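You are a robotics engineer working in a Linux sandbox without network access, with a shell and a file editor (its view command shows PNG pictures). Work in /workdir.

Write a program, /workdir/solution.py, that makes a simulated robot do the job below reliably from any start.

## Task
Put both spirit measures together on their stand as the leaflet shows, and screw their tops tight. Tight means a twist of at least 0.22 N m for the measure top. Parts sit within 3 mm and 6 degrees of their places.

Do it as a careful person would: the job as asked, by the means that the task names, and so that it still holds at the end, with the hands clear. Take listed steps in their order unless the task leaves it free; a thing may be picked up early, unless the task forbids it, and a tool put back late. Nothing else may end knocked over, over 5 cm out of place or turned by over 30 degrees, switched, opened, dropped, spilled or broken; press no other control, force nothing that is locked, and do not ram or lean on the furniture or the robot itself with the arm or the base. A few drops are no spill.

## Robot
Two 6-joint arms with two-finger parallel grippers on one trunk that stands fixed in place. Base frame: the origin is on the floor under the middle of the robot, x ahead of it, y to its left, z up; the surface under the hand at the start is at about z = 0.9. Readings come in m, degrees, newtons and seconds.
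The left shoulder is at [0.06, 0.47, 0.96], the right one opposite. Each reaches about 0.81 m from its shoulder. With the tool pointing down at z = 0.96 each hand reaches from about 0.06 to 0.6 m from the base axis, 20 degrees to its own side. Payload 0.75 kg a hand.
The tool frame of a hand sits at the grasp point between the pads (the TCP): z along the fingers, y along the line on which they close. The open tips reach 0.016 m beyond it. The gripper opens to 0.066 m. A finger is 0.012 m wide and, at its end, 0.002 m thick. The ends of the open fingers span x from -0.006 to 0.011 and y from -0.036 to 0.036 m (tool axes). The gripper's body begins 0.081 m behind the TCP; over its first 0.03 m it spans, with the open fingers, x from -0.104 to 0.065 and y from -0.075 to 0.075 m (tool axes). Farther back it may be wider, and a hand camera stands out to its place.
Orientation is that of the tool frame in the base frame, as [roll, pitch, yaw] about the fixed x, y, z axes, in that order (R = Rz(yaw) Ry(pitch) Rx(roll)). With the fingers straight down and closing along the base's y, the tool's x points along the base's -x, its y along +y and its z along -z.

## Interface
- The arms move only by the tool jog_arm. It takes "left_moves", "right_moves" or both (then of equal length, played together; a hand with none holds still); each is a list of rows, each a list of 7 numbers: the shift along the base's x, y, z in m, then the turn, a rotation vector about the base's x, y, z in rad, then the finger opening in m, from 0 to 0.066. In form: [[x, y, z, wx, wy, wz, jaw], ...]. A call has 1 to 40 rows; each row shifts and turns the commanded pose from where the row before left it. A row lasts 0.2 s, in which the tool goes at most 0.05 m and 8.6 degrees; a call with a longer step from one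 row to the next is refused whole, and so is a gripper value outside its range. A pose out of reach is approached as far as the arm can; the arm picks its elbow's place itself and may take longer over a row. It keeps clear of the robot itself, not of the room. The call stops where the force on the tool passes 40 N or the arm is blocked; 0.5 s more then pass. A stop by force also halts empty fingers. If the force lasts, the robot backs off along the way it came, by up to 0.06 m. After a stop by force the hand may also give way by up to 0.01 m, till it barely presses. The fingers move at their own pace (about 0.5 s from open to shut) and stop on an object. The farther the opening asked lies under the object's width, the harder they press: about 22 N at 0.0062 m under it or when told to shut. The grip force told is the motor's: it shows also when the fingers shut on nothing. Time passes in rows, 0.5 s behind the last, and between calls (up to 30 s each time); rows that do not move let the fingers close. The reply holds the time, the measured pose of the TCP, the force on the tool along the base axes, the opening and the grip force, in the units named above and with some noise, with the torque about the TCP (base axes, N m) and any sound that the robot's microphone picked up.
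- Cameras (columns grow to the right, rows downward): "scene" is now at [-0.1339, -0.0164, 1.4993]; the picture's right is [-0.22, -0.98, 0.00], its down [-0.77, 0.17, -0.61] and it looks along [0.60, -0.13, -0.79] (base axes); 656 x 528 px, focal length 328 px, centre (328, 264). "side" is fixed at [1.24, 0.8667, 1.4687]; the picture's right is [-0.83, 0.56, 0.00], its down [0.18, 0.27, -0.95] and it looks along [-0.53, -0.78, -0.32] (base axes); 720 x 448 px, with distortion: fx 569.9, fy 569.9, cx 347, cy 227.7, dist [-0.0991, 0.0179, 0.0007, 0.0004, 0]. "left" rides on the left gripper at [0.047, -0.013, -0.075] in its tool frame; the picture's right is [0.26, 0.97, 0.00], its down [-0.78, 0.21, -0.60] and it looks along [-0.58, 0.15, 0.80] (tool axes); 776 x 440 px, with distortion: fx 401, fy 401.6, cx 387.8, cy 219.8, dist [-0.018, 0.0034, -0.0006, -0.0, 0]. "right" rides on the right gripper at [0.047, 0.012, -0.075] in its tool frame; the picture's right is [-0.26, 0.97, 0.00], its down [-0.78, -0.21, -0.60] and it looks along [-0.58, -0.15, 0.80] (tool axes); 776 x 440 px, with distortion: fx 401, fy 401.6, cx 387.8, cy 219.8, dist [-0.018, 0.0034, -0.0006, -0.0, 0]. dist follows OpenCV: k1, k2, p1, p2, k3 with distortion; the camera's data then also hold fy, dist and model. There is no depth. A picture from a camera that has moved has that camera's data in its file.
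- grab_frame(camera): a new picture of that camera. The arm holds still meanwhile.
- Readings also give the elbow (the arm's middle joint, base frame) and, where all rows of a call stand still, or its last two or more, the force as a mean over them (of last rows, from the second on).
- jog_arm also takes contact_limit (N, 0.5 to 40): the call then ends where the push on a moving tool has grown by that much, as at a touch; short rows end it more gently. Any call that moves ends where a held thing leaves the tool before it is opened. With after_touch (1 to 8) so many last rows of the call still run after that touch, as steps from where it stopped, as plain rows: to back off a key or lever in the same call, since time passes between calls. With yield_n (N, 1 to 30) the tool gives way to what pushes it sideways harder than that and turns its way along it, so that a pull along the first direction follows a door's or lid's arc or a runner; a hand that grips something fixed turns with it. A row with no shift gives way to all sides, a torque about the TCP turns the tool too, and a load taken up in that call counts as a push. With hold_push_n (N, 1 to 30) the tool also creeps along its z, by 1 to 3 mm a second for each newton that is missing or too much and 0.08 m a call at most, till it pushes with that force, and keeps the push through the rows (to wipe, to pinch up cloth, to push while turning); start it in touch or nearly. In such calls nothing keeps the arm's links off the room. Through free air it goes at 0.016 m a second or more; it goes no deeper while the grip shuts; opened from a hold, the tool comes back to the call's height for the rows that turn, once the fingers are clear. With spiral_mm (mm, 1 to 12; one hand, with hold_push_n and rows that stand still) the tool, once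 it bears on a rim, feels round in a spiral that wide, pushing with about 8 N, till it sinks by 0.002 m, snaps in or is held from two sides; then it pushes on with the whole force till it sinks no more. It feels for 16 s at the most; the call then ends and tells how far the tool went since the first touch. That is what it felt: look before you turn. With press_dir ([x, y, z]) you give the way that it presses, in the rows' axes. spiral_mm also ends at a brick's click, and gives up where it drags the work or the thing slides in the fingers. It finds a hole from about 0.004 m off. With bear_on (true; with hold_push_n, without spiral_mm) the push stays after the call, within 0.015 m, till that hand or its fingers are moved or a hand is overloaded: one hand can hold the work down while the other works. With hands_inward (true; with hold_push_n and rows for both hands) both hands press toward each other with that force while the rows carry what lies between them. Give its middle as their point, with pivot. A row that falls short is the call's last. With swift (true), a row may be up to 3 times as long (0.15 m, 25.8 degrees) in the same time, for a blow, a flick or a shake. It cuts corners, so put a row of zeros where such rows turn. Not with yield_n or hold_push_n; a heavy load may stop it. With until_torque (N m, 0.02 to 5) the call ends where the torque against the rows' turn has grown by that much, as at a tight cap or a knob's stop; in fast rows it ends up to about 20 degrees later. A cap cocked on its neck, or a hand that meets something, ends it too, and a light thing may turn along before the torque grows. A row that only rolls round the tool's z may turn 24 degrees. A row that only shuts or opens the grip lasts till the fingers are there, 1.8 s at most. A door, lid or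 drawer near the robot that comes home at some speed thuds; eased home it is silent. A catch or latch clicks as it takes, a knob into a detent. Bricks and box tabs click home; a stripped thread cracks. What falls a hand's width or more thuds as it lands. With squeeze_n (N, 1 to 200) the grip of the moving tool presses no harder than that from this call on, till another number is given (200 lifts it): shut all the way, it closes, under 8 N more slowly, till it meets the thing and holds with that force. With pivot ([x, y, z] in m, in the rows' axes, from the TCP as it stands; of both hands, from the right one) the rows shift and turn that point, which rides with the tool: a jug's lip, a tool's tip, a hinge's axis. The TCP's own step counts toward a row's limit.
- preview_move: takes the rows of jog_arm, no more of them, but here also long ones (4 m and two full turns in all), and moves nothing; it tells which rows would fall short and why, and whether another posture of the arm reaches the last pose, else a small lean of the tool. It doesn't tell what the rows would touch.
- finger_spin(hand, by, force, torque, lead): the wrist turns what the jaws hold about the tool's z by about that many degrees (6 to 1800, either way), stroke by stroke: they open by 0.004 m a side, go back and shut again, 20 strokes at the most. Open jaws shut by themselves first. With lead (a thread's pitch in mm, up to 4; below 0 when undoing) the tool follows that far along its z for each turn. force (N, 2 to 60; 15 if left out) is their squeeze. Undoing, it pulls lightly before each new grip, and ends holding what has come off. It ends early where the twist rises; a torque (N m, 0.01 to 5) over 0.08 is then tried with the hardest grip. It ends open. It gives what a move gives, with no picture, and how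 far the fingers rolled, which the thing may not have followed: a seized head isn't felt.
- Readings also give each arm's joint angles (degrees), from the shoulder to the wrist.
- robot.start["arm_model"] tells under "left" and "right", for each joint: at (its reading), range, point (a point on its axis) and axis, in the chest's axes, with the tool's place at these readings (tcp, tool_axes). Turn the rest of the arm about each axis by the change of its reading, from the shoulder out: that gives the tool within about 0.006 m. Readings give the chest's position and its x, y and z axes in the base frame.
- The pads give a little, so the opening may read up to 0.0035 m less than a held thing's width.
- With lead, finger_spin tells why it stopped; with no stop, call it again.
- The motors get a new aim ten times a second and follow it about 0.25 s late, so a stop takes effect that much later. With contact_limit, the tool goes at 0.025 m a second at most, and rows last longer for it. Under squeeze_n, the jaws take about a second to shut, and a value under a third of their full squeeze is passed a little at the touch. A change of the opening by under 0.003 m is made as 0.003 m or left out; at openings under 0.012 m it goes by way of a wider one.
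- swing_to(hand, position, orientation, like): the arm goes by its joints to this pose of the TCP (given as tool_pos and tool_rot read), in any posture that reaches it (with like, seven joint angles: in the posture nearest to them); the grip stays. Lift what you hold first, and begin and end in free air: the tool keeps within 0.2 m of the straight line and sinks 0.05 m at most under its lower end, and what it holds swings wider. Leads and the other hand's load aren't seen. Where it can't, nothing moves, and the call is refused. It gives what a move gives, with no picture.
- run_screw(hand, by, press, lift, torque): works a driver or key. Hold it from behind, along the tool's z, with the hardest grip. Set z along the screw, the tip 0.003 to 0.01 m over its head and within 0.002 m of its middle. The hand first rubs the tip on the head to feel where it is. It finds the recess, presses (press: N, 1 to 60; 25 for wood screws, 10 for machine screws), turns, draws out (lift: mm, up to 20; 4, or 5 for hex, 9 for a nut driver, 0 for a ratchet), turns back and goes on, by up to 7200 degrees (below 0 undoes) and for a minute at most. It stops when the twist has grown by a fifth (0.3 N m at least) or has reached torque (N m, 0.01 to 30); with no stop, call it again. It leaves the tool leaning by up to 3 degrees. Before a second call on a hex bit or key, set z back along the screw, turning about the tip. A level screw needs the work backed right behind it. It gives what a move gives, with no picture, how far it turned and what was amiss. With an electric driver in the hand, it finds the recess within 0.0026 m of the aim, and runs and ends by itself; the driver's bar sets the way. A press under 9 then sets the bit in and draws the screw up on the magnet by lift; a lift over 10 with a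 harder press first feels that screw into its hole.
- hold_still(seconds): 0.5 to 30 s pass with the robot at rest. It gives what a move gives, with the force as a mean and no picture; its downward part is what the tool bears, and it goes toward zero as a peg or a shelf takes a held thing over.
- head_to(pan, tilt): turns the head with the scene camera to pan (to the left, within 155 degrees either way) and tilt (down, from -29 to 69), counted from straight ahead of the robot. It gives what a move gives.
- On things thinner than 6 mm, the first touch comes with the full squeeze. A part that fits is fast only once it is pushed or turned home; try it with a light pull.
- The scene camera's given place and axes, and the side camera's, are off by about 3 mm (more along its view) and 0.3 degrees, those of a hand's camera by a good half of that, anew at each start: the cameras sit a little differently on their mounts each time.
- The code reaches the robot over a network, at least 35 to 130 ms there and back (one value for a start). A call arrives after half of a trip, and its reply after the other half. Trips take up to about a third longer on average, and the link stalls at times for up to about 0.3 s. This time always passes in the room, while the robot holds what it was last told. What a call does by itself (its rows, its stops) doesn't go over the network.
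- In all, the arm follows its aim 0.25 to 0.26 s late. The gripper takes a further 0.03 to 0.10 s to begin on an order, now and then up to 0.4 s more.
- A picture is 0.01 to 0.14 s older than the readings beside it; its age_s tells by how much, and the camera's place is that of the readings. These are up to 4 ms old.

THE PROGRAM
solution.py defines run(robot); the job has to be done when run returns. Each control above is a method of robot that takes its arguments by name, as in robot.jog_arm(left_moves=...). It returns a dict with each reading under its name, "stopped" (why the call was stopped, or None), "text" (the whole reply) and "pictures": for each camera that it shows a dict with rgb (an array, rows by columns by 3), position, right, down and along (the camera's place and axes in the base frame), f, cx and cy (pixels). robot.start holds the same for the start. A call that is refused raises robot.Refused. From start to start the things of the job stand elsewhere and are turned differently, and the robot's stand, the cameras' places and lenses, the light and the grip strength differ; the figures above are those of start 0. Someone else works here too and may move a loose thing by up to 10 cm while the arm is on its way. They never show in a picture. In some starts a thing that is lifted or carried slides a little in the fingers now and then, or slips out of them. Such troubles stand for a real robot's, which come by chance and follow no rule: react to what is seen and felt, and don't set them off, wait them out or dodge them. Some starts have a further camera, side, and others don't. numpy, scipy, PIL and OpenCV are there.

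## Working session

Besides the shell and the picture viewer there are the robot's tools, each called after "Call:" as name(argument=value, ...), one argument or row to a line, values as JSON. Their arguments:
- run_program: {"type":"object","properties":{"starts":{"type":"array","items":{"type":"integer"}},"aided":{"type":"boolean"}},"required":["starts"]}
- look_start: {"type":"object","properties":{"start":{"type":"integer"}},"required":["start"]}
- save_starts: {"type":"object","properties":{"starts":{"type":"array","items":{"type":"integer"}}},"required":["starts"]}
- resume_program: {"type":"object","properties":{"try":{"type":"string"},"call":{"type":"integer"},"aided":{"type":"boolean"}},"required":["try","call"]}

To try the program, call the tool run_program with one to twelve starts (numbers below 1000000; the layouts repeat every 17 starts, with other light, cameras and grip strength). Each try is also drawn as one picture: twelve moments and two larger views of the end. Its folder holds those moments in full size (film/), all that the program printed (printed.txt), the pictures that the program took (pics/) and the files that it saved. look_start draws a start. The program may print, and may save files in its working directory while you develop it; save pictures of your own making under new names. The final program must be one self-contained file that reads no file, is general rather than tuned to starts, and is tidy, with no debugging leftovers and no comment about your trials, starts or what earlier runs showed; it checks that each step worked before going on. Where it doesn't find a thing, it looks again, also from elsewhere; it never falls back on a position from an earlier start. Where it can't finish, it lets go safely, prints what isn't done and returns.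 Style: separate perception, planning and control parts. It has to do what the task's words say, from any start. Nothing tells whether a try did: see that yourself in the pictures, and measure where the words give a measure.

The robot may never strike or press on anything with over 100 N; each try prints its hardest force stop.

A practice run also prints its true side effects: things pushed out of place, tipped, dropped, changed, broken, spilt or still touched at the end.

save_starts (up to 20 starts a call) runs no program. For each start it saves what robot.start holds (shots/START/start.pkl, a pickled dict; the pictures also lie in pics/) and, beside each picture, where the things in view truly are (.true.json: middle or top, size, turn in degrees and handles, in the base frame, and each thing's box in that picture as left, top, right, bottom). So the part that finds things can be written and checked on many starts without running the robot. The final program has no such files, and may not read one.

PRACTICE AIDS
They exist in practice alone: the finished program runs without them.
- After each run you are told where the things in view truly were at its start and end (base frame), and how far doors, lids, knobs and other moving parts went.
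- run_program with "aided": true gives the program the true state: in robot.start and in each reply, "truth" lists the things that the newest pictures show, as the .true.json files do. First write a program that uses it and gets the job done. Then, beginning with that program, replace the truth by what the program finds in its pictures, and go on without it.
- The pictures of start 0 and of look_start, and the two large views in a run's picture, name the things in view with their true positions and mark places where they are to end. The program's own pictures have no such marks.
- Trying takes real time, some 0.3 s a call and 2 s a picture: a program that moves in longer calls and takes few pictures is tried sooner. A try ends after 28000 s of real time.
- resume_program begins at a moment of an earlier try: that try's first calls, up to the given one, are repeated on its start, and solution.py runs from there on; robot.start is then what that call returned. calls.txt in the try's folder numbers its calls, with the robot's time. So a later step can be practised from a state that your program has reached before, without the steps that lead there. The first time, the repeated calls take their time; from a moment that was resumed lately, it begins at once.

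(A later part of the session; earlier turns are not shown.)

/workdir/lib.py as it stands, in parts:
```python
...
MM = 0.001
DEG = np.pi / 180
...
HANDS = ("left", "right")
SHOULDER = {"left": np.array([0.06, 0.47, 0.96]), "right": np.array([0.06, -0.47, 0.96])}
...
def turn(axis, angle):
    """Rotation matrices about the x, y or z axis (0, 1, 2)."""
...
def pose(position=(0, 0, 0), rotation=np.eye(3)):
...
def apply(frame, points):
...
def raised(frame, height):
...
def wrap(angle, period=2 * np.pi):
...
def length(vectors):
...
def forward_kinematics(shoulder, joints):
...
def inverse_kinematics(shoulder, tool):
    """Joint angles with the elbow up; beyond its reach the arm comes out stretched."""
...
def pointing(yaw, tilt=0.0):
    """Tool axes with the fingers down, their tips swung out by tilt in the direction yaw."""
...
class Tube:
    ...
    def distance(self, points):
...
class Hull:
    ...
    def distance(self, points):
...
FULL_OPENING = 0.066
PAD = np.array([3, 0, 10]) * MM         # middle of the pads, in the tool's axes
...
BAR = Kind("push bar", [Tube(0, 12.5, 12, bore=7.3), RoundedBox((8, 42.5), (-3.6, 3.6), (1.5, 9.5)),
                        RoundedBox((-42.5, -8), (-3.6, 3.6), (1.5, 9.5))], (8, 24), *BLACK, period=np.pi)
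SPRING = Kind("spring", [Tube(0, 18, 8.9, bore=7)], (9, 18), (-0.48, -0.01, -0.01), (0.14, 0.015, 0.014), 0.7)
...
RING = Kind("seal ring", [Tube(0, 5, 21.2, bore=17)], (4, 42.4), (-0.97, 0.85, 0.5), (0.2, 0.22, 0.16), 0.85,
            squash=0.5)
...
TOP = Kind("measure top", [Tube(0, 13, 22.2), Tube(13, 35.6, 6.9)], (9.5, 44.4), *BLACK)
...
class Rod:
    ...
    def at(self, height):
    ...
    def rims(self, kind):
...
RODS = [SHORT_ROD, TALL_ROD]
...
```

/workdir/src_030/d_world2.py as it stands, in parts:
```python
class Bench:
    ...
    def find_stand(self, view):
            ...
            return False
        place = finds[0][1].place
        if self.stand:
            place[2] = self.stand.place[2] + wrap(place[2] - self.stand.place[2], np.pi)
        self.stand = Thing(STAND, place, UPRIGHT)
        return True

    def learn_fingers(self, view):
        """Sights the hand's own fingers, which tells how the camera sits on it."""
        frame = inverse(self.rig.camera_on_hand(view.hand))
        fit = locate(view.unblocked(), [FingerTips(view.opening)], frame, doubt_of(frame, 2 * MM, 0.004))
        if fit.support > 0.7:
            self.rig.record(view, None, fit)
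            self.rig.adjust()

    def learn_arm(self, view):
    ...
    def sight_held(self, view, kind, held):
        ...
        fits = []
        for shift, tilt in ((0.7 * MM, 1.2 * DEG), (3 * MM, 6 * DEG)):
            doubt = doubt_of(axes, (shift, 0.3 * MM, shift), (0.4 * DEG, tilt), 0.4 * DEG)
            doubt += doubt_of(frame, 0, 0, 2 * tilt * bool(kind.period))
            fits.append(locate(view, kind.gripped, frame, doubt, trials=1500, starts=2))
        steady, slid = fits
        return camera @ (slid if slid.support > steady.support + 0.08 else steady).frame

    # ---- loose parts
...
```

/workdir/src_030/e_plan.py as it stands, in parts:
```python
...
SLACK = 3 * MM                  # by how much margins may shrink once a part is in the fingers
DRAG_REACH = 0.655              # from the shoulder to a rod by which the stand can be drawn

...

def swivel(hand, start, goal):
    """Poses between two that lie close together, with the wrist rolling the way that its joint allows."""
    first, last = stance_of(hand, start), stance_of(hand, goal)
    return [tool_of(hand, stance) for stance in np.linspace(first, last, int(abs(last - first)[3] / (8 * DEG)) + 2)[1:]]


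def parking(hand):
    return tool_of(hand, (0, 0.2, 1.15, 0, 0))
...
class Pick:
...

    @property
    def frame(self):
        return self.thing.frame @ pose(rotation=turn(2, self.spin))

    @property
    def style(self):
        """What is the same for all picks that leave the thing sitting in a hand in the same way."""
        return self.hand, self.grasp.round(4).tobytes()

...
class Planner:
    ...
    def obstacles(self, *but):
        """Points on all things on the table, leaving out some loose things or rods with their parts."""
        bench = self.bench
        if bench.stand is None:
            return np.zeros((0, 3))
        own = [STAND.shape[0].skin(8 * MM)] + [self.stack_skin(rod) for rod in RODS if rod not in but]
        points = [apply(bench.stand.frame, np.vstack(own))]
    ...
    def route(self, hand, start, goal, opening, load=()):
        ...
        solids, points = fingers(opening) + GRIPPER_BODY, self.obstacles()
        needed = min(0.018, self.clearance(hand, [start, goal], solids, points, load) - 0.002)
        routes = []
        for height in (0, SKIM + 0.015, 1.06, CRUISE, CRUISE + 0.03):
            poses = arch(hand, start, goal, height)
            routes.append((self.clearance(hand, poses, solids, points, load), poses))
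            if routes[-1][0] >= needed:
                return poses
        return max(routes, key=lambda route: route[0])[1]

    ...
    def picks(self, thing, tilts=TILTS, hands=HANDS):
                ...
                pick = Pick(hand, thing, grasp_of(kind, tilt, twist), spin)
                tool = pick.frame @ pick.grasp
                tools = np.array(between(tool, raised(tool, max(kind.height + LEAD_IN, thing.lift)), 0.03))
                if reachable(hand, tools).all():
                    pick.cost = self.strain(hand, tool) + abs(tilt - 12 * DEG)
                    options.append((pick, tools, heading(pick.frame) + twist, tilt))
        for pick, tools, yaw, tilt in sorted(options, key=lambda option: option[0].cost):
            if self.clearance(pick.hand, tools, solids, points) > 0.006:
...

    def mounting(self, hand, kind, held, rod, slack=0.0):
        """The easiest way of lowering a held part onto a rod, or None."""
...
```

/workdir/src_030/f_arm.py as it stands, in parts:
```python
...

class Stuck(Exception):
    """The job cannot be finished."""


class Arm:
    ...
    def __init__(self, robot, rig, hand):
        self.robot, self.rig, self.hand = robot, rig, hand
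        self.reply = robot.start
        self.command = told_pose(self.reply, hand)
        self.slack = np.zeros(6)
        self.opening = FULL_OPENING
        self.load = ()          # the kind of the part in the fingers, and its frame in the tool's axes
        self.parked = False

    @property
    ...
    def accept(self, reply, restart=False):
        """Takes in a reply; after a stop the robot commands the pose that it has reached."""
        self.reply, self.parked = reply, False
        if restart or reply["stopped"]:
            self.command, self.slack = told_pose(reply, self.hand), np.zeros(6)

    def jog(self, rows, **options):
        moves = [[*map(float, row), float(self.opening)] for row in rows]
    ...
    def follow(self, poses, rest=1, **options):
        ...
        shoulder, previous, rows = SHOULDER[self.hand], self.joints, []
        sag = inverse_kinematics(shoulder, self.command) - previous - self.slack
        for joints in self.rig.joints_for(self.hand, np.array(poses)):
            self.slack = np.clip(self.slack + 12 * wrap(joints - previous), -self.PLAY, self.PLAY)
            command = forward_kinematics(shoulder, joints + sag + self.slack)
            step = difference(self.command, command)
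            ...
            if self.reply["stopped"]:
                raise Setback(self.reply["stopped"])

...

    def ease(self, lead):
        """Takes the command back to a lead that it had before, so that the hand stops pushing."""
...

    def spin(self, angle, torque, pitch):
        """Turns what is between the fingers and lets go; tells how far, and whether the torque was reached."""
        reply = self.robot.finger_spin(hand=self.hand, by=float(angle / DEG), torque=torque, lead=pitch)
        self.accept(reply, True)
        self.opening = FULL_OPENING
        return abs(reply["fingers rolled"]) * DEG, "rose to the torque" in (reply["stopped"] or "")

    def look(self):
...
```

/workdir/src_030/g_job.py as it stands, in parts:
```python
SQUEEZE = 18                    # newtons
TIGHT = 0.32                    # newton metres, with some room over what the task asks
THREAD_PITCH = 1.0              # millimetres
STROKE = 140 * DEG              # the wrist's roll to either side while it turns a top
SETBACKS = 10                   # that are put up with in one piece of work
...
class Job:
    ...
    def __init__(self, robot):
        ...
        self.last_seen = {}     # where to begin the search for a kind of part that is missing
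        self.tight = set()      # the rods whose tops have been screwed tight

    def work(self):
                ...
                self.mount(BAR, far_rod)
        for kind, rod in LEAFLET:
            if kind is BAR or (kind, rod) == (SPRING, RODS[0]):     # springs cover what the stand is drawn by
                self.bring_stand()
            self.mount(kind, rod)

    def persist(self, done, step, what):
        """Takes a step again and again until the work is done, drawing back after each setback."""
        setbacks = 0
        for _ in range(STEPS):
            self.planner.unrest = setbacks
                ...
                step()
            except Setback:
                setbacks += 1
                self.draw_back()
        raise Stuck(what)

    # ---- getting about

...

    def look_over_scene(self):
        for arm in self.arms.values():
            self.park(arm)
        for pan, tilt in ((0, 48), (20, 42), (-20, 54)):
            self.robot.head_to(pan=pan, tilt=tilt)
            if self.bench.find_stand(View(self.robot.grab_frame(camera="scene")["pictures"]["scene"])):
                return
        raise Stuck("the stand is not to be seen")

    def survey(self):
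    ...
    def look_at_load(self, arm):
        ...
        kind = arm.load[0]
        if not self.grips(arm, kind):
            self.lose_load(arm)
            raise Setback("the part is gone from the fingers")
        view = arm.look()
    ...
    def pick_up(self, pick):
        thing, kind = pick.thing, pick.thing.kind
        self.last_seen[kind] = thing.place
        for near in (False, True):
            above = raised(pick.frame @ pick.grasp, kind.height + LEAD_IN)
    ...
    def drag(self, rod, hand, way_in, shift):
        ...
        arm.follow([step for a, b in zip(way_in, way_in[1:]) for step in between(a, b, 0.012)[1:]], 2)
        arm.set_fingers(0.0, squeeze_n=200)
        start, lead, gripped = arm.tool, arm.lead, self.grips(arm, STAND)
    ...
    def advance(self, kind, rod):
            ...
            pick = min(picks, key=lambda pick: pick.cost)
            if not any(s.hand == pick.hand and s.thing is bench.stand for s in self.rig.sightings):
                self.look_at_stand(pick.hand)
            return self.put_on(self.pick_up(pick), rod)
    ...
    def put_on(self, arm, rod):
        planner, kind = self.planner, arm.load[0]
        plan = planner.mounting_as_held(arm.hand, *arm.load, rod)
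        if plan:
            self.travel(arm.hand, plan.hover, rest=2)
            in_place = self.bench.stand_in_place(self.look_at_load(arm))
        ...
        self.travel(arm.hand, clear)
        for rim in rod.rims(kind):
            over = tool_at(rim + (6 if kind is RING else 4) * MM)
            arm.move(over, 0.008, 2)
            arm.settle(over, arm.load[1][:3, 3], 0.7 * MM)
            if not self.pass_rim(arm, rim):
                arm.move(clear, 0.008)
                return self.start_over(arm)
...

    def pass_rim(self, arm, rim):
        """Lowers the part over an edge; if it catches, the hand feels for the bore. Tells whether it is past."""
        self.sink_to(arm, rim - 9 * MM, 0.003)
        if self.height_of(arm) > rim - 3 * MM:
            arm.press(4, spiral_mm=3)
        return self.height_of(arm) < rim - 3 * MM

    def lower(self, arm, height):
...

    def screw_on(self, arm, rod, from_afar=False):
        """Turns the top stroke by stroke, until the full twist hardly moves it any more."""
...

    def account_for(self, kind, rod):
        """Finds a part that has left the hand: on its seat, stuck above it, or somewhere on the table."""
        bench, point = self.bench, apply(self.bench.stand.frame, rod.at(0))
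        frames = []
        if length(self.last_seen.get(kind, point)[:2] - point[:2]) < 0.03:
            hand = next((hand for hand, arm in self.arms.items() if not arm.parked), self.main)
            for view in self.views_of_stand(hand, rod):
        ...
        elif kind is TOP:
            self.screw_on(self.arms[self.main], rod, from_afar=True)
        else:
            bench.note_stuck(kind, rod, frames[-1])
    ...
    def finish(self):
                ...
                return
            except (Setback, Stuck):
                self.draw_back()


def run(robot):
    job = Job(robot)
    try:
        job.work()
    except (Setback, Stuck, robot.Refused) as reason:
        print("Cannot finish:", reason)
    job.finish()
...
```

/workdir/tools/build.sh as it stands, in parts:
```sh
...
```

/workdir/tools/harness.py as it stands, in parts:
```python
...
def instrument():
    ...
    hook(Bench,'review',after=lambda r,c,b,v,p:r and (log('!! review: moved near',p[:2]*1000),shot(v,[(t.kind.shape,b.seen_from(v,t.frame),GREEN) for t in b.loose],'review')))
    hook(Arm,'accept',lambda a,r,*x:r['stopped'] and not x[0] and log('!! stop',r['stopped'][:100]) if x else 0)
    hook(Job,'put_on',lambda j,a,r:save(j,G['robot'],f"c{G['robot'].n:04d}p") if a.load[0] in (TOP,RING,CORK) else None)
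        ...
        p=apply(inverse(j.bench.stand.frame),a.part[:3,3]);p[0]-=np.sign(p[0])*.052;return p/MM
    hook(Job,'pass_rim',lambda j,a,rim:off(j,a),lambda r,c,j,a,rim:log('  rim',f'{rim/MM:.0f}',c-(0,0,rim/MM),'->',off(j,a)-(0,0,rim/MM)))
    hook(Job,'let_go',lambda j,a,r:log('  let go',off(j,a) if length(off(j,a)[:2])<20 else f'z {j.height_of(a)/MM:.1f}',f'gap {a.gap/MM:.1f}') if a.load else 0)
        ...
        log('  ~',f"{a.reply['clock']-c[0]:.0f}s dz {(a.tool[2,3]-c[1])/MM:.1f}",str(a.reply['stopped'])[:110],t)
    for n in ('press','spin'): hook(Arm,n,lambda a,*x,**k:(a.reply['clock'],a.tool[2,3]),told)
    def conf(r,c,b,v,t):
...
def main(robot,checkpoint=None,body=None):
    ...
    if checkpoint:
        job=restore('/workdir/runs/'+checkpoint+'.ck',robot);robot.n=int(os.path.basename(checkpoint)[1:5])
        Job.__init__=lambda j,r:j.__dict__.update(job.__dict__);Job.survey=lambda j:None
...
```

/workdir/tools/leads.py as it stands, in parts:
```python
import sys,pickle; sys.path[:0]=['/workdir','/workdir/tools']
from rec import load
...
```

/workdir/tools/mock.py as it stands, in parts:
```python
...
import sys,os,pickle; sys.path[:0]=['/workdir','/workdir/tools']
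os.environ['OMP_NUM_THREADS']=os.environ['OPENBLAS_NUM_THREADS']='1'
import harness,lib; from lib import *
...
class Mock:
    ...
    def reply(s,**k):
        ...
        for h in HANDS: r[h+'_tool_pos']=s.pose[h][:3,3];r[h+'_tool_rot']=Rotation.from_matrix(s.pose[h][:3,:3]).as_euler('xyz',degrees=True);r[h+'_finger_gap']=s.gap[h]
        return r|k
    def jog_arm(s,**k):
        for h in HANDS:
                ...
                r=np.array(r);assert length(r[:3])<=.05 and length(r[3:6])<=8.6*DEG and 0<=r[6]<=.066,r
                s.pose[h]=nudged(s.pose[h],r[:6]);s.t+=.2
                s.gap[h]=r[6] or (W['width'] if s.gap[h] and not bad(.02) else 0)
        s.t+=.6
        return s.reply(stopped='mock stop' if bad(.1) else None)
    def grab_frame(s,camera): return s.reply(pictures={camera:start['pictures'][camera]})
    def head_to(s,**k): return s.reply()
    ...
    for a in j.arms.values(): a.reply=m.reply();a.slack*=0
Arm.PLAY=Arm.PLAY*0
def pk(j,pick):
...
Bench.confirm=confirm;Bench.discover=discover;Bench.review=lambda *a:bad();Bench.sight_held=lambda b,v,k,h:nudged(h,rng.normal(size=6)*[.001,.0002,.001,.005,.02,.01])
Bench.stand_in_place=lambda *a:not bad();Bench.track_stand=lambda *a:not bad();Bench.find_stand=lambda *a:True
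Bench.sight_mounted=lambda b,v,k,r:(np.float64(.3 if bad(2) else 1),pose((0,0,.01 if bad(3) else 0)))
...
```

```bash
cd /workdir; cat tools/ed.py; cat > /tmp/e1.py <<'EOF'
import sys; sys.path[:0]=['/workdir/tools']
from ed import sub
sub('src/f_arm.py',
('''class Stuck(Exception):
    """The job cannot be finished."""

''','''class Bump(Setback):
    """A move was stopped."""


class Stuck(Exception):
    """The job cannot be finished."""


def sag_of(joints):
    """By how much the command leads the soft joints to hold the arm up."""
    upper, lower = np.sin(joints[1]), np.sin(joints[1] + joints[2])
    return -np.array([0, 0.016 * upper + 0.012 * lower, 0.006 * lower, 0, 0, 0])

'''),
('''        self.reply = robot.start
        self.command = told_pose(self.reply, hand)
        self.slack = np.zeros(6)
        self.opening = FULL_OPENING
        self.load = ()          # the kind of the part in the fingers, and its frame in the tool's axes
        self.parked = False
''','''        self.reply = self.command = self.slack = self.parked = None
        self.opening = FULL_OPENING
        self.load = ()          # the kind of the part in the fingers, and its frame in the tool's axes
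        self.accept(robot.start, restart=True)
'''),
('''    @property
    def lead(self):''','''    @property
    def twist(self):
        """The torque with which the wrist rolls clockwise."""
        return -self.tool[:3, 2] @ self.reply[self.hand + "_torque"]

    @property
    def lead(self):'''),
('''        """Takes in a reply; after a stop the robot commands the pose that it has reached."""''',
 '''        """Takes in a reply; after a stop the robot holds the pose that it has reached."""'''),
('''        if restart or reply["stopped"]:
            self.command, self.slack = told_pose(reply, self.hand), np.zeros(6)
''','''        if restart or reply["stopped"]:
            self.command = forward_kinematics(SHOULDER[self.hand], self.joints + sag_of(self.joints))
            self.slack = np.zeros(6)
'''),
('''        sag = inverse_kinematics(shoulder, self.command) - previous - self.slack
''','''        bias = inverse_kinematics(shoulder, self.command) - previous - sag_of(previous) - self.slack
'''),
('joints + sag + self.slack)','joints + sag_of(joints) + self.slack + bias)'),
('raise Setback(self.reply["stopped"])','raise Bump(self.reply["stopped"])'),
('''    def ease(self, lead):''','''    def reach(self, target, point, margin, leeway=2 * MM):
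        """Comes down to a pose in steps, since a long one tends to overshoot."""
        self.move(raised(target, 6 * MM), 0.01, 2)
        self.settle(raised(target, 6 * MM), point, 2 * MM, 2)
        for _ in range(3):
            self.move(target, 0.003, 2)
            self.settle(target, point, margin)
            if abs(self.tool[2, 3] - target[2, 3]) < leeway:
                break

    def ease(self, lead):'''),
('''    def spin(self, angle, torque, pitch):
        """Turns what is between the fingers and lets go; tells how far, and whether the torque was reached."""
        reply = self.robot.finger_spin(hand=self.hand, by=float(angle / DEG), torque=torque, lead=pitch)
        self.accept(reply, True)
        self.opening = FULL_OPENING
        return abs(reply["fingers rolled"]) * DEG, "rose to the torque" in (reply["stopped"] or "")
''','''    def roll(self, angle, pace=8 * DEG, rest=2, **options):
        """Rolls the wrist clockwise by an angle; tells whether a torque has stopped it."""
        angles = np.linspace(0, angle, int(abs(angle) / pace) + 2)[1:]
        try:
            self.follow(self.tool @ pose(np.zeros((len(angles), 3)), turn(2, angles)), rest, **options)
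        except Bump:
            if "the torque grew" not in self.reply["stopped"]:
                raise
        return bool(self.reply["stopped"])
'''))
sub('src/e_plan.py',
('''        needed = min(0.018, self.clearance(hand, [start, goal], solids, points, load) - 0.002)
        routes = []
        for height in (0, SKIM + 0.015, 1.06, CRUISE, CRUISE + 0.03):
            poses = arch(hand, start, goal, height)
            routes.append((self.clearance(hand, poses, solids, points, load), poses))
            if routes[-1][0] >= needed:
                return poses
''','''        ends = [(end, self.clearance(hand, [end], solids, points, load) - 2 * MM) for end in (start, goal)]

        def spare(tool):
            needed = min([0.018] + [room + 0.25 * length((tool - end)[:2, 3]) for end, room in ends])
            return self.clearance(hand, [tool], solids, points, load) - needed

        routes = []
        for height in (0, SKIM + 0.015, 1.06, CRUISE, CRUISE + 0.03):
            poses = arch(hand, start, goal, height)
            spares = [spare(tool) for tool in [start] + poses]
            for a, b, *room in zip([start] + poses, poses, spares[:], spares[1:]):
                if min(room) < 0.02:
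                    spares += map(spare, between(a, b, 0.008)[1:-1])
            if min(spares) >= 0:
                return poses
            routes.append((min(spares), poses))
'''),
('''def swivel(hand, start, goal):
    """Poses between two that lie close together, with the wrist rolling the way that its joint allows."""
    first, last = stance_of(hand, start), stance_of(hand, goal)
    return [tool_of(hand, stance) for stance in np.linspace(first, last, int(abs(last - first)[3] / (8 * DEG)) + 2)[1:]]


''',''))
sub('src/d_world2.py',
('''        place = finds[0][1].place
        if self.stand:
            place[2] = self.stand.place[2] + wrap(place[2] - self.stand.place[2], np.pi)
        self.stand = Thing(STAND, place, UPRIGHT)
        return True
''','''        place = finds[0][1].place
        if self.stand:
            place[2] = self.stand.place[2] + wrap(place[2] - self.stand.place[2], np.pi)
        if not (self.stand and any(self.unmoved(found.place) for merit, found in finds if merit > finds[0][0] - 0.1)):
            self.stand = Thing(STAND, place, UPRIGHT)
        return True

    def unmoved(self, place):
        """Whether a rough place of the stand agrees with the known one."""
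        return self.stand.distance(place) < 0.012 and abs(wrap(place[2] - self.stand.place[2], np.pi)) < 6 * DEG

    def stand_seen_by(self, hand):
        return any(sighting.hand == hand and sighting.thing is self.stand for sighting in self.rig.sightings)
'''),
('''        for shift, tilt in ((0.7 * MM, 1.2 * DEG), (3 * MM, 6 * DEG)):
            doubt = doubt_of(axes, (shift, 0.3 * MM, shift), (0.4 * DEG, tilt), 0.4 * DEG)
''','''        for shift, lean, tilt in ((0.7 * MM, 0.4 * DEG, 1.2 * DEG), (3 * MM, 1.5 * DEG, 6 * DEG)):
            doubt = doubt_of(axes, (shift, 0.3 * MM, shift), (lean, tilt), 0.4 * DEG)
'''),
('''        return camera @ (slid if slid.support > steady.support + 0.08 else steady).frame
''','''        if slid.support > steady.support + (0.2 if kind in (SPRING, RING) else 0.08):     # coils and bends mislead
            return camera @ slid.frame
        return held if kind is SPRING else camera @ steady.frame
'''))
sub('src/g_job.py',
('''TIGHT = 0.32                    # newton metres, with some room over what the task asks
THREAD_PITCH = 1.0              # millimetres
''','''HARDEST = 200                   # the same, to lift the limit
SNUG = 0.12                     # newton metres at which a top begins to bear
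TIGHT = 0.35                    # the same when it is tight, with room for the wrist's own friction
'''),
('''        self.tight = set()      # the rods whose tops have been screwed tight
''','''        self.put_over = None    # the kind of part and the rod over which it was last seen
        self.tight = set()      # the rods whose tops have been screwed tight
'''),
('''        for kind, rod in LEAFLET:
            if kind is BAR or (kind, rod) == (SPRING, RODS[0]):     # springs cover what the stand is drawn by
                self.bring_stand()
            self.mount(kind, rod)
''','''        for rod in RODS:
            self.bring_stand()
            self.mount(BAR, rod)
        self.bring_stand()      # for the last time, since the springs cover what it is drawn by
        for rod in RODS:        # drawing it may have turned the bars
            self.bench.stacks[rod].remove(BAR)
            self.put_over = BAR, rod
            self.mount(BAR, rod)
        for kind, rod in LEAFLET:
            self.mount(kind, rod)
'''),
('''        setbacks = 0
        for _ in range(STEPS):''','''        setbacks, bumped = 0, False
        for _ in range(STEPS):'''),
('''            try:
                step()
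            except Setback:
                setbacks += 1
                self.draw_back()
''','''            try:
                if bumped:
                    self.look_over_scene()
                bumped = False
                step()
            except Setback as setback:
                setbacks, bumped = setbacks + 1, bumped or isinstance(setback, Bump)
                self.draw_back()
'''),
('''    def look_over_scene(self):
        for arm''','''    def look_over_scene(self):
        """Looks for the stand with the head's camera; tells whether it is to be seen."""
        for arm'''),
('''["pictures"]["scene"])):
                return
        raise Stuck("the stand is not to be seen")
''','''["pictures"]["scene"])):
                return True
        return False
'''),
('''        bench = self.bench
        self.look_over_scene()
''','''        bench = self.bench
        if not self.look_over_scene():
            raise Stuck("the stand is not to be seen")
'''),
('''        self.last_seen[kind] = thing.place
''','''        self.last_seen[kind], self.put_over = thing.place, None
'''),
('''        tool = pick.frame @ pick.grasp
        arm.move(raised(tool, 6 * MM), 0.01, 2)
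        arm.settle(raised(tool, 6 * MM), PAD, 2 * MM, 2)
        arm.move(tool, 0.003, 2)
        arm.settle(tool, PAD, 1.2 * MM, 2)
''','''        arm.reach(raised(pick.frame @ pick.grasp, 0.5 * MM), PAD, 1.2 * MM)
'''),
('''        if not self.grips(arm, kind):
            arm.set_fingers(opening_for(kind))
''','''        if not self.grips(arm, kind) or arm.gap > kind.width + 1.5 * MM:
            arm.set_fingers(opening_for(kind))
'''),
('arm.set_fingers(0.0, squeeze_n=200)','arm.set_fingers(0.0, squeeze_n=HARDEST)'),
('''            if not any(s.hand == pick.hand and s.thing is bench.stand for s in self.rig.sightings):
''','''            if not bench.stand_seen_by(pick.hand):
'''),
('''        plan = planner.mounting_as_held(arm.hand, *arm.load, rod)
        if plan:
''','''        plan = planner.mounting_as_held(arm.hand, *arm.load, rod) if self.bench.stand_seen_by(arm.hand) else None
        if plan:
'''),
('''        for rim in rod.rims(kind):
            over = tool_at(rim + (6 if kind is RING else 4) * MM)
            arm.move(over, 0.008, 2)
            arm.settle(over, arm.load[1][:3, 3], 0.7 * MM)
            if not self.pass_rim(arm, rim):
''','''        self.put_over = kind, rod
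        for rim in rod.rims(kind):
            arm.reach(tool_at(rim + (6 if kind is RING else 4) * MM), arm.load[1][:3, 3], 0.7 * MM, 4 * MM)
            if not self.pass_rim(arm, rim, 3 * MM if kind in (RING, rod.chamber) else 5 * MM):
'''),
('''    def pass_rim(self, arm, rim):
        """Lowers the part over an edge; if it catches, the hand feels for the bore. Tells whether it is past."""
        self.sink_to(arm, rim - 9 * MM, 0.003)
        if self.height_of(arm) > rim - 3 * MM:
            arm.press(4, spiral_mm=3)
        return self.height_of(arm) < rim - 3 * MM
''','''    def pass_rim(self, arm, rim, depth):
        """Lowers the part over an edge; if it catches, the hand feels for the bore. Tells whether it is past."""
        kind, gap = arm.load[0], arm.gap
        self.sink_to(arm, rim - 9 * MM, 0.003)
        if self.height_of(arm) > rim - depth and (kind is not CORK or abs(arm.gap - gap) < 0.5 * MM):
            arm.press(4, spiral_mm=3)
        return self.height_of(arm) < rim - depth
'''),
('''        bench, point = self.bench, apply(self.bench.stand.frame, rod.at(0))
        frames = []
        if length(self.last_seen.get(kind, point)[:2] - point[:2]) < 0.03:
''','''        bench, frames = self.bench, []
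        if self.put_over == (kind, rod):
'''),
('''            self.screw_on(self.arms[self.main], rod, from_afar=True)
''','''            self.screw_on(self.travel(self.main, raised(self.planner.on_top(self.main, rod, STROKE), 0.04),
                                      FULL_OPENING), rod)
'''),
('''            except (Setback, Stuck):
                self.draw_back()

''','''            except (Setback, Stuck):
                self.draw_back()
        arm = self.loaded_arm()
        if arm:     # no spot could be reached, so it is lowered onto what lies below
            for _ in range(3):
                arm.press(2)
            with suppress(Setback):
                self.let_go(arm, 0.08)

'''))
s=open('src/g_job.py').read()
a=s.index('    def screw_on(');b=s.index('    def account_for(')
s=s[:a]+'''    def grip_top(self, arm, rod, yaw):
        """Rolls the open hand back to a yaw and takes hold of the top on a rod."""
        arm.roll(stance_of(arm.hand, arm.tool)[3] - yaw)
        tool, middle = self.planner.on_top(arm.hand, rod, yaw), PAD * (0, 0, 1)
        arm.settle(tool, middle, 0.8 * MM)
        if abs(arm.tool[2, 3] - tool[2, 3]) > 5 * MM:
            arm.reach(tool, middle, 0.8 * MM, 4 * MM)
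        arm.set_fingers(0.0, squeeze_n=HARDEST)
        if not self.grips(arm, TOP):
            arm.set_fingers(FULL_OPENING)
            raise Setback("the fingers have missed the top")

    @staticmethod
    def tighten(arm):
        """Turns on by short steps; tells whether the twist has come up to the full torque."""
        for _ in range(10):
            if arm.roll(9 * DEG, 3 * DEG, 3, until_torque=TIGHT):
                break
            if arm.twist > TIGHT:
                return True
        return False

    def screw_on(self, arm, rod):
        """Runs the top down by long strokes until it bears, and then tightens it."""
        snug = tight = False
        try:
            for _ in range(12):
                self.grip_top(arm, rod, 40 * DEG if snug else STROKE)
                tight = snug and self.tighten(arm)
                snug = not snug and arm.roll(2 * STROKE, until_torque=SNUG)
                arm.set_fingers(FULL_OPENING)
                if tight:
                    self.tight.add(rod)
                    return arm.move(raised(arm.tool, 0.04), 0.012)
        finally:
            arm.opening = FULL_OPENING
        raise Setback("the top does not come tight")

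'''+s[b:]
open('src/g_job.py','w').write(s)
sub('src/e_plan.py',
('''    def mounting(self, hand, kind, held, rod, slack=0.0):''','''    def on_top(self, hand, rod, yaw):
        """The tool's pose for turning the top on a rod, with the whole rim between the pads."""
        point = apply(self.bench.stand.frame, rod.at(rod.seats[TOP] + TOP_GRIP))
        return pose(point, pointing(bearing(hand, point) + yaw))

    def mounting(self, hand, kind, held, rod, slack=0.0):'''),
('''DRAG_REACH = 0.655 ''','''TOP_GRIP = 15 * MM              # height of the TCP over the seat of a top that is turned
DRAG_REACH = 0.655 '''))
sub('tools/harness.py',
("hook(Job,'pass_rim',lambda j,a,rim:off(j,a),lambda r,c,j,a,rim:","hook(Job,'pass_rim',lambda j,a,rim,d:off(j,a),lambda r,c,j,a,rim,d:"),
("    for n in ('press','spin'): hook","""    def topst(j,a,rod,tag): log('  '+tag,(a.tool[:3,3]-apply(j.bench.stand.frame,rod.at(rod.seats[TOP])))/MM,f'q6 {a.joints[5]/DEG:.0f} gap {a.gap/MM:.1f} tw {a.twist:.2f}')
    hook(Job,'grip_top',lambda j,a,rod,y:G.update(top=(j,a,rod)),lambda r,c,j,a,rod,y:topst(j,a,rod,'grip'))
    hook(Arm,'roll',after=lambda r,c,a,ang,*x,**k:topst(*G['top'],f' roll {ang/DEG:.0f} {"STOP"*r}'))
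    hook(Arm,'reach',lambda *a:G['robot'].n,lambda r,c,a,t,p,*x:log('  reach',G['robot'].n-c,(apply(a.tool,p)-apply(t,p))/MM))
    for n in ('press',): hook"""),
("job=restore('/workdir/runs/'+checkpoint+'.ck',robot);","job=restore('/workdir/runs/'+checkpoint+'.ck',robot);job.__dict__.setdefault('put_over',None);"),
("log('!! stop',r['stopped'][:100]) if x else 0)","'torque grew' not in r['stopped'] and log('!! stop',r['stopped'][:100]) if x else 0)"))
EOF
python /tmp/e1.py && sh tools/build.sh && cat > solution.py <<'EOF'
import os; os.environ['OMP_NUM_THREADS']=os.environ['OPENBLAS_NUM_THREADS']='1'
import sys; sys.path[:0]=['/workdir','/workdir/tools']
import harness,lib
from lib import *
lib.cv2.setNumThreads(1)
def body(job):
    for a in job.arms.values():   # old checkpoints: bring the command estimate up to date
        q=inverse_kinematics(SHOULDER[a.hand],a.command)
    a=job.loaded_arm();a.command=a.command@pose(rotation=Rotation.from_rotvec([-.0011,-.0163,0]).as_matrix());a.command[2,3]+=.0103
    job.put_on(job.loaded_arm(),SHORT_ROD)
    for kind,rod in LEAFLET: job.mount(kind,rod)
def run(robot): harness.main(robot,'030_start135/c0433p',body)
EOF
python -c "import lib"
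```

```text
def sub(p,*pairs):
    p='/workdir/'+p;s=open(p).read()
    for a,b in pairs:
        assert s.count(a)==1,(p,a,s.count(a))
        s=s.replace(a,b)
    open(p,'w').write(s)
```

Call:
resume_program(
  try="030_start135",
  call=433,
  aided=true,
)

```text
start 135: the program ran to its end; ended at 1239 s after 178 calls; force stops 0; side effects: none; picture: runs/032_start135/film.png
truly, at the start (base frame, m): measure stand middle [0.378, -0.004, 0.976], turned -95.0 degrees; push bar middle [0.39, 0.159, 0.906], turned -150.0 degrees; spring middle [0.301, -0.091, 0.909], turned -141.0 degrees; valve body middle [0.468, -0.177, 0.913], turned -174.0 degrees; seal ring middle [0.408, -0.371, 0.915], turned -81.0 degrees; plunger middle [0.354, 0.221, 0.91], turned -151.0 degrees; short chamber middle [0.349, 0.358, 0.921], turned -116.0 degrees; cork collar middle [0.386, -0.571, 0.91], turned -113.0 degrees; push bar middle [0.377, -0.253, 0.906], turned 145.0 degrees; spring middle [0.3, 0.044, 0.909], turned -107.0 degrees; valve body middle [0.304, -0.462, 0.913], turned -67.0 degrees; seal ring middle [0.419, -0.446, 0.915], turned -81.0 degrees; plunger middle [0.34, 0.281, 0.91], turned -170.0 degrees; tall chamber middle [0.359, -0.182, 0.934], turned 87.0 degrees; cork collar middle [0.283, -0.227, 0.91], turned -107.0 degrees; measure top middle [0.289, -0.547, 0.918], turned -135.0 degrees
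truly, at the end (base frame, m): measure stand middle [0.365, -0.156, 0.976], turned -92.0 degrees; push bar middle [0.367, -0.104, 0.928], turned -93.0 degrees; spring middle [0.363, -0.208, 0.943], turned -158.0 degrees; valve body middle [0.367, -0.104, 0.966], turned -169.0 degrees; seal ring middle [0.367, -0.104, 0.969], turned -131.0 degrees; short chamber middle [0.367, -0.104, 0.993], turned -125.0 degrees; cork collar middle [0.367, -0.104, 1.037], turned -25.0 degrees; push bar middle [0.363, -0.208, 0.928], turned -94.0 degrees; spring middle [0.367, -0.105, 0.943], turned -127.0 degrees; valve body middle [0.363, -0.208, 0.966], turned -32.0 degrees; seal ring middle [0.362, -0.208, 0.969], turned 40.0 degrees; plunger middle [0.363, -0.208, 0.989], turned 138.0 degrees; tall chamber middle [0.363, -0.208, 1.006], turned 82.0 degrees; cork collar middle [0.362, -0.208, 1.063], turned -112.0 degrees; measure top middle [0.362, -0.208, 1.058], turned -115.0 degrees; measure top middle [0.367, -0.104, 1.032], turned 160.0 degrees
Both measures are put together and their tops are tight.
```

```bash
cd /workdir; cut -c1-200 runs/032_start135/log.txt
```

```text
 435   854   held 0.46 0.47 [ 0.1 -0.1  0.3 -0.2 -0.6 -0. ] gap 42.2
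 435   854   stand 2mm sup 0.53 share 0.29 off 2.5 yaw -0.9
 439   860   reach 3 [ 0.  -0.4 -2. ]
 440   862   rim 126 [0.4 0.  2. ] -> [-0.6 -0.  -8.8]
 442   868    roll -140  [-2.  -0.3 23.4] q6 -136 gap 65.9 tw -0.02
 446   872   reach 2 [-0.5 -0.4  0.9]
 447   874   grip [-1.1 -0.2 16. ] q6 -136 gap 42.9 tw 0.02
 448   882    roll 280  [-4.9  0.3 16.1] q6 144 gap 42.6 tw 0.04
 450   891    roll -280  [-2.3 -1.  17.4] q6 -136 gap 65.6 tw -0.03
 461   903   reach 8 [ 0.3 -0.7 -0.9]
 462   905   grip [-1.2  1.  14. ] q6 -136 gap 43.2 tw -0.02
 463   917    roll 280  [-7.2  3.6 15.1] q6 144 gap 43.2 tw 0.11
 465   926    roll -280  [-2.7 -0.7 14.5] q6 -136 gap 65.9 tw -0.01
 467   929   grip [-0.8  1.8 15.2] q6 -136 gap 41.6 tw -0.03
 468   932    roll 280 STOP [-0.4 -1.9 14.9] q6 -98 gap 41.6 tw -0.04
 470   936    roll 62  [-0.2 -1.6 14.8] q6 -36 gap 65.6 tw -0.02
 473   939   grip [-3.2  0.9 14.8] q6 -36 gap 43.8 tw -0.10
 474   941    roll 9  [-3.4  0.8 14.8] q6 -27 gap 43.8 tw 0.07
 475   943    roll 9  [-3.4  0.8 14.7] q6 -18 gap 43.8 tw 0.06
 476   945    roll 9  [-3.6  0.9 14.6] q6 -9 gap 43.8 tw 0.06
 477   946    roll 9  [-3.7  0.9 14.5] q6 -0 gap 43.8 tw 0.06
 478   948    roll 9  [-3.7  0.9 14.2] q6 9 gap 43.8 tw 0.10
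 479   950    roll 9  [-4.7  0.8 13.9] q6 18 gap 43.8 tw 0.08
 480   952    roll 9  [-4.9  0.9 13.6] q6 27 gap 43.8 tw 0.06
 481   954    roll 9  [-4.2  1.5 13.5] q6 36 gap 43.8 tw 0.06
 482   956    roll 9  [-4.2  1.5 13.4] q6 45 gap 43.8 tw 0.08
 483   957    roll 9  [-4.2  1.7 13.3] q6 53 gap 43.8 tw 0.07
 485   964    roll -190  [ 0.4 -1.7 14.9] q6 -135 gap 65.6 tw -0.01
 487   967   grip [-1.4  2.1 14.8] q6 -135 gap 42.2 tw 0.04
 488   978    roll 280  [-1.9  4.4 13.7] q6 144 gap 42.2 tw 0.07
 490   988    roll -280  [ 0.   0.8 13.7] q6 -136 gap 65.9 tw -0.03
 493   991   grip [-0.8  1.6 13.6] q6 -136 gap 43.5 tw -0.03
 494   998    roll 280 STOP [-2.2  0.7 13.1] q6 26 gap 43.2 tw -0.12
 496  1002    roll -61  [-2.   0.3 12. ] q6 -36 gap 65.9 tw -0.00
 498  1004   grip [-0.9  0.5 12.3] q6 -36 gap 43.5 tw -0.04
 499  1007    roll 9  [-1.4  0.6 12.2] q6 -28 gap 43.5 tw 0.13
 500  1009    roll 9  [-1.7  0.5 11.9] q6 -19 gap 43.5 tw 0.27
 501  1010    roll 9  [-1.9  0.3 11.8] q6 -11 gap 43.5 tw 0.37
 503  1013 == measure top 25 ml
 505  1016   stand 2mm sup 0.57 share 0.96 off 1.8 yaw 0.3
 505  1016   stand 10mm sup 0.57 share 0.96 off 1.9 yaw 0.3
 505  1016   seat 0.89 [-0.1  0.2  0.2 -0.4 -0.5 -0. ] []
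 505  1016 == measure top 50 ml
 505  1016 pick measure top right [ 288.3 -546. ] [0. 0.]
 507  1022   see 0.86 (0.32) [-0.5  0.7  1. ] 
 509  1024   see 0.83 (0.29) [-0.7  0.8  1.3] 
 511  1028   reach 2 [ 0.  -0.  -1.5]
 514  1032   held 0.42 0.46 [-0.2 -0.1  0.3 -0.5 -1.1 -0. ] gap 43.2
 516  1037   held 0.46 0.46 [ 0.2 -0.   0.2 -0.4 -0.6 -0. ] gap 43.2
 516  1037   stand 2mm sup 0.69 share 0.12 off 1.0 yaw 0.0
 522  1046   reach 5 [0.1 0.3 1.6]
 523  1048   rim 152 [-0.3  0.1  5.6] -> [-0.2  0.3 -9.2]
 525  1054    roll -139  [ 1.4  0.4 20.1] q6 -136 gap 65.9 tw -0.00
 528  1057   grip [-0.1 -0.5 20. ] q6 -136 gap 41.9 tw 0.02
 529  1065    roll 280  [-1.3 -1.  19.7] q6 144 gap 41.9 tw 0.03
 531  1074    roll -280  [ 0.  -0.8 19.8] q6 -136 gap 65.9 tw -0.05
 535  1079   grip [ 0.7 -0.6 20.1] q6 -136 gap 42.2 tw 0.02
 536  1087    roll 280  [ 0.   0.8 19.9] q6 143 gap 42.2 tw 0.08
 538  1097    roll -280  [ 1.5  0.2 22.5] q6 -136 gap 65.9 tw -0.03
 543  1102   reach 4 [-0.  -0.  -1.7]
 544  1103   grip [ 0.4 -1.2 13.4] q6 -136 gap 43.8 tw 0.03
 545  1112    roll 280  [-2.9 -1.7 12.9] q6 143 gap 43.8 tw 0.09
 547  1121    roll -280  [-0.8 -0.6 14.5] q6 -136 gap 65.9 tw -0.04
 551  1125   grip [ 0.1 -2.1 14.6] q6 -136 gap 42.9 tw 0.04
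 552  1133    roll 280 STOP [-3.   0.6 14.4] q6 126 gap 42.6 tw -0.20
 554  1140    roll -161  [-1.6  0.9 12.6] q6 -36 gap 65.6 tw -0.01
 557  1143   grip [-1.4  0.8 12.7] q6 -37 gap 43.2 tw 0.00
 558  1146    roll 9  [-1.3  0.8 12.7] q6 -29 gap 43.2 tw 0.21
 559  1148    roll 9  [-1.1  0.6 12.6] q6 -20 gap 43.2 tw 0.35
 560  1151    roll 9  [-0.8  0.3 12.7] q6 -12 gap 43.2 tw 0.51
 564  1156   stand 2mm sup 0.54 share 0.96 off 2.7 yaw -1.3
 564  1156   stand 10mm sup 0.54 share 0.96 off 2.9 yaw -1.4
 564  1156   seat 0.87 [ 0.3  0.1  0.2 -1.2 -1.2 -0. ] [([0.362, -0.208, 1.058], -115.0, 0)]
 564  1156 == cork collar 25 ml
 564  1156 pick cork collar right [ 386.6 -570.3] [-15.  20.]
 566  1162   see 0.99 [-0.2 -0.4 -0.2] 
 568  1164   see 0.85 [-0.3  0.1  0.1] 
 570  1167   reach 2 [-0.5 -0.1  0. ]
 573  1171   held 0.74 0.73 [ 0.3 -0.1  0.5 -0.7  1.1  0. ] gap 23.4
 575  1178   held 0.66 0.66 [ 0.2  0.   0.4 -0.6 -3.7 -0.1] gap 23.4
 575  1178   stand 2mm sup 0.57 share 0.55 off 0.4 yaw 0.1
 579  1186   reach 3 [-0.5 -0.5 -1.3]
 580  1188   rim 150 [ 0.5 -0.5  2.7] -> [-0.5 -0.2 -7.1]
 581  1190   let go [ -0.6  -0.  127.3] gap 23.0
 585  1196   stand 2mm sup 0.58 share 0.96 off 0.4 yaw 0.1
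 585  1196   stand 10mm sup 0.59 share 0.96 off 0.4 yaw 0.1
 585  1196   seat 0.97 [-0.  -0.2  0.2 -2.6 -2.2 -0. ] [([0.367, -0.104, 1.037], -25.0, 0)]
 585  1196 == cork collar 50 ml
 585  1196 pick cork collar right [ 281.1 -225.6] [ 0. 30.]
 587  1200   see 1.07 [ 0.6  1.4 -0.9] 
 589  1203   see 0.92 [ 0.6  0.5 -0.5] 
 593  1208   reach 4 [-0.5 -0.8 -1.2]
 596  1212   held 0.56 0.63 [ 0.7 -0.7  1.8  1.5 -0.7  0. ] gap 23.4
 598  1215   held 0.64 0.66 [ 0.5  0.5 -0.5  1.5  0.3 -0. ] gap 23.4
 598  1215   stand 2mm sup 0.64 share 0.28 off 0.7 yaw 0.3
 604  1225   reach 5 [0.6 0.4 2.5]
 605  1227   rim 176 [-0.4  0.6  6.5] -> [ 0.1  1.1 -8.5]
 606  1228   let go [ -0.6   1.6 153.8] gap 23.4
 610  1234   stand 2mm sup 0.56 share 0.97 off 0.1 yaw 0.0
 610  1234   stand 10mm sup 0.56 share 0.97 off 0.2 yaw 0.0
 610  1234   seat 0.90 [ 0.2 -0.1  0.2 -3.  -4.1 -0. ] [([0.362, -0.208, 1.063], -112.0, 0)]
 611  1239 end cpu 12
```

```bash
cd /workdir; cat > /tmp/e2.py <<'EOF'
import sys; sys.path[:0]=['/workdir/tools']
from ed import sub
sub('src/g_job.py',
('''        for _ in range(10):
            if arm.roll(9 * DEG, 3 * DEG, 3, until_torque=TIGHT):
                break
            if arm.twist > TIGHT:
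                return True
        return False
''','''        for _ in range(12):
            if arm.roll(np.clip((TIGHT + 0.03 - arm.twist) / STIFFNESS, 2 * DEG, 9 * DEG), 3 * DEG, 3, until_torque=TIGHT):
                return False
            if arm.twist > TIGHT:
                break
        return arm.twist > 0.85 * TIGHT     # a weak grip slips a little sooner
'''),
('''STROKE = 140''','''STIFFNESS = 0.95                # newton metres for each radian that a top is turned once it bears
STROKE = 140'''))
sub('tools/mock.py',
("        return r|k\n","        for h in HANDS: r[h+'_torque']=np.array([0,0,0.03+max(W['turned']-1090,0)*.016*(s.gap[h]<.05)])\n        return r|k\n"),
("s.pose[h]=nudged(s.pose[h],r[:6]);s.t+=.2\n","""s.pose[h]=nudged(s.pose[h],r[:6]);s.t+=.2
                if 'until_torque' in k:
                    W['turned']-=r[5]/DEG
                    if W['turned']>1098 and k['until_torque']<.2: return s.reply(stopped='the torque grew')
"""),
("Arm.PLAY=Arm.PLAY*0","Arm.PLAY=Arm.PLAY*0;lib.sag_of=lambda q:0*q"))
EOF
python /tmp/e2.py && sh tools/build.sh; ls runs/030_start133/*.ck | head -3; ls runs/030_start135/*.ck | head -2; (time python tools/mock.py 030_start135/$(ls runs/030_start135/ | grep '\.ck' | head -1 | cut -c1-5) 0 0) 2>&1 | tail -8; tail -5 /tmp/mock0/log.txt;  python tools/mock.py 030_start133/$(ls runs/030_start133/ | grep '\.ck' | head -1 | cut -c1-5) 1 0.05 | tail; tail -12 /tmp/mock1/log.txt
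```

```text
runs/030_start133/c0031.ck
runs/030_start133/c0055.ck
runs/030_start133/c0095.ck
runs/030_start135/c0033.ck
runs/030_start135/c0062.ck
Cannot finish: the push bar does not go onto the 50 ml rod
Not done: push bar on the 50 ml rod, spring on the 25 ml rod, spring on the 50 ml rod, valve body on the 25 ml rod, valve body on the 50 ml rod, seal ring on the 25 ml rod, seal ring on the 50 ml rod, plunger on the 25 ml rod, plunger on the 50 ml rod, short chamber on the 25 ml rod, tall chamber on the 50 ml rod, measure top on the 25 ml rod, measure top on the 50 ml rod, cork collar on the 25 ml rod, cork collar on the 50 ml rod
030_start135/c0033 0 479 s 12 setbacks

real	0m15.180s
user	0m14.815s
sys	0m0.296s
 337   469   down [ 360. -500.]
 339   474 !! Setback put_on the part could not be put on as it was held
 339   474   draw back
 341   476 !! Stuck mount the push bar does not go onto the 50 ml rod
 342   479 end cpu 15
Cannot finish: the push bar does not go onto the 50 ml rod
Not done: push bar on the 50 ml rod, spring on the 25 ml rod, spring on the 50 ml rod, valve body on the 25 ml rod, valve body on the 50 ml rod, seal ring on the 25 ml rod, seal ring on the 50 ml rod, plunger on the 25 ml rod, plunger on the 50 ml rod, short chamber on the 25 ml rod, tall chamber on the 50 ml rod, measure top on the 25 ml rod, measure top on the 50 ml rod, cork collar on the 25 ml rod, cork collar on the 50 ml rod
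030_start133/c0031 1 413 s 15 setbacks
 265   378 pick push bar right [ 390. -380.] [-66.  30.]
 267   383   see 1.33 (1.33) (1.33) [-117.1  243.9  212.8] 
 269   387   see 1.33 (1.33) (1.33) [-117.1  243.9  212.8] 
 271   390   reach 2 [-0. -0.  0.]
 274   393   held 1.00 1.00 [-0.5  0.2  0.7  0.4  0.  -0.9] gap 23.0
 276   399   held 1.00 1.00 [ 1.4 -0.6  1.  -0.5  0.2  1.4] gap 23.0
 278   402   let go z -0.5 gap 23.0
 280   404   down [ 310. -280.]
 282   408 !! Setback put_on the part could not be put on as it was held
 282   408   draw back
 284   410 !! Stuck mount the push bar does not go onto the 50 ml rod
 285   413 end cpu 9
```

```bash
cd /workdir; cat > /tmp/e3.py <<'EOF'
import sys; sys.path[:0]=['/workdir/tools']
from ed import sub
sub('src/d_world2.py',('''    def stand_seen_by(self, hand):
        return any(sighting.hand == hand and''','''    def stand_seen_by(self, *hands):
        return any(sighting.hand in hands and'''))
sub('src/g_job.py',('''        plan = planner.mounting_as_held(arm.hand, *arm.load, rod) if self.bench.stand_seen_by(arm.hand) else None
''','''        plan = planner.mounting_as_held(arm.hand, *arm.load, rod) if self.bench.stand_seen_by(*HANDS) else None
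'''))
sub('tools/mock.py',("Bench.find_stand=lambda *a:True","Bench.find_stand=lambda *a:True;Bench.stand_seen_by=lambda *a:not bad()"))
EOF
python /tmp/e3.py && sh tools/build.sh; (python tools/mock.py 030_start135/c0033 0 0 | tail -8; python tools/mock.py 030_start139/$(ls runs/030_start139/ | grep '\.ck' | head -1 | cut -c1-5) 2 0.05 | tail -4) & (python tools/mock.py 030_start133/c0031 1 0.05 | tail; python tools/mock.py 030_start132/$(ls runs/030_start132/ | grep '\.ck' | head -1 | cut -c1-5) 3 0.1 | tail -4); wait; grep -h -A8 Traceback /tmp/mock[0-3]/log.txt; grep -h "cpu" /tmp/mock[0-3]/log.txt
```

```text
Both measures are put together and their tops are tight.
030_start135/c0033 0 894 s 0 setbacks
Both measures are put together and their tops are tight.
030_start133/c0031 1 1171 s 18 setbacks
Cannot finish: no push bar can be brought to the 50 ml rod
Not done: push bar on the 50 ml rod, spring on the 25 ml rod, spring on the 50 ml rod, valve body on the 25 ml rod, valve body on the 50 ml rod, seal ring on the 25 ml rod, seal ring on the 50 ml rod, plunger on the 25 ml rod, plunger on the 50 ml rod, short chamber on the 25 ml rod, tall chamber on the 50 ml rod, measure top on the 25 ml rod, measure top on the 50 ml rod, cork collar on the 25 ml rod, cork collar on the 50 ml rod
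030_start132/c0033 3 324 s 10 setbacks
Both measures are put together and their tops are tight.
030_start139/c0320 2 1345 s 15 setbacks
 521   894 end cpu 18
 661  1171 end cpu 30
1068  1345 end cpu 41
 228   324 end cpu 17
```

```bash
cd /workdir; grep -v "reach\|see \|held" /tmp/mock3/log.txt | cut -c1-150 | tail -60
```

```text
  33     0 == push bar 25 ml
  36     8 pick push bar left [274.1  78.7] [ 2.3 20. ]
  51    29   rim 126 [0. 0. 4.] -> [-0.  0. -9.]
  54    35   rim 52 [-0.  0.  4.] -> [ 0.  0. -9.]
  55    37   let go [ 0.   0.  24.5] gap 23.0
  59    42   seat 0.30 [0. 0. 0. 0. 0. 0.] []
  61    45   seat 1.00 [0. 0. 0. 0. 0. 0.] []
  61    45 == bring
  61    45 pick tall chamber right [ 423.2 -126. ] [ 0. 10.]
  75    68   let go z -0.5 gap 39.4
  77    71   down [ 460. -300.]
  77    71 pick push bar right [ 432.5 -231.5] [-31.3  20. ]
  84    80 !! stop mock stop
  90    88   let go z -0.5 gap 23.0
  92    90   down [ 400. -320.]
  92    90 pick valve body right [382.1 -44.6] [-29.9  10. ]
 105   108   let go z -0.5 gap 31.8
 107   111   down [ 470. -230.]
 107   111 drag left 50 ml [ -23.3 -117.7    0. ]
 119   139   dragged [ -16.6 -117.9   -7.4]
 119   139 drag right 50 ml [ -18.  -118.6    0. ]
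 122   149 !! review: moved near [ 387.1 -137.6]
 122   149 !! Setback drag something has been moved near the hand
 122   149   draw back
 124   151 drag right 50 ml [ -18.  -118.6    0. ]
 135   172   dragged [ -16.4 -118.8   -1.7]
 135   172 drag right 50 ml [ 15.3 -25.8   0. ]
 148   195   dragged [  9.1 -25.4   6.8]
 148   195 == push bar 50 ml
 148   195 pick push bar right [ 400. -320.] [-42.2  30. ]
 163   221   rim 152 [ 0. -0.  4.] -> [ 0. -0. -9.]
 166   227   rim 52 [ 0. -0.  4.] -> [ 0. -0. -9.]
 167   229   let go [ 0.  -0.  21.5] gap 23.0
 171   236   seat 1.00 [ 0.  0. 10.  0.  0.  0.] []
 173   238   seat 0.30 [0. 0. 0. 0. 0. 0.] []
 175   242   seat 1.00 [ 0.  0. 10.  0.  0.  0.] []
 175   242 !! Setback advance the part is not on its seat
 175   242   draw back
 179   247 pick push bar right [ 393.4 -222.7] [17. 30.]
 183   253 !! Setback pick_up the part is not where it was
 183   253   draw back
 185   257 ?? search push bar
 187   261   discover 1 ['push bar'] doubt []
 187   261    found after 1 [(array([430., -60.,   0.]), [1.0, 0.0])]
 187   261 pick short chamber right [288.8 -33.6] [15. 10.]
 200   282   let go z -0.5 gap 39.4
 202   285   down [ 310. -190.]
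 202   285 pick measure top right [ 282.6 -116.6] [45.3 20. ]
 204   287 !! review: moved near [ 282.6 -116.6]
 204   287 !! Setback pick_up something has been moved near the hand
 204   287   draw back
 206   290 pick measure top right [ 282.6 -116.6] [30.2 20. ]
 210   294 !! review: moved near [ 282.6 -116.6]
 210   294 !! Setback pick_up something has been moved near the hand
 210   294   draw back
 212   298 pick measure top right [ 282.6 -116.6] [-45.5  30. ]
 225   318   let go z -0.5 gap 43.4
 227   320   down [ 310. -260.]
 227   320 !! Stuck advance no push bar can be brought to the 50 ml rod
 228   324 end cpu 17
```

```bash
cd /workdir; cat > solution.py <<'EOF'
import os; os.environ['OMP_NUM_THREADS']=os.environ['OPENBLAS_NUM_THREADS']='1'
import sys; sys.path[:0]=['/workdir','/workdir/tools']
import harness,lib
lib.cv2.setNumThreads(1)
def run(robot): harness.main(robot)
EOF
cp solution.py tools/stub.py; rm -rf src_033; cp -r src src_033; df -h /workdir | tail -1; du -sh runs
```

```text
/dev/vda        252G  9.1G   73G  12% /
7.0G	runs
```

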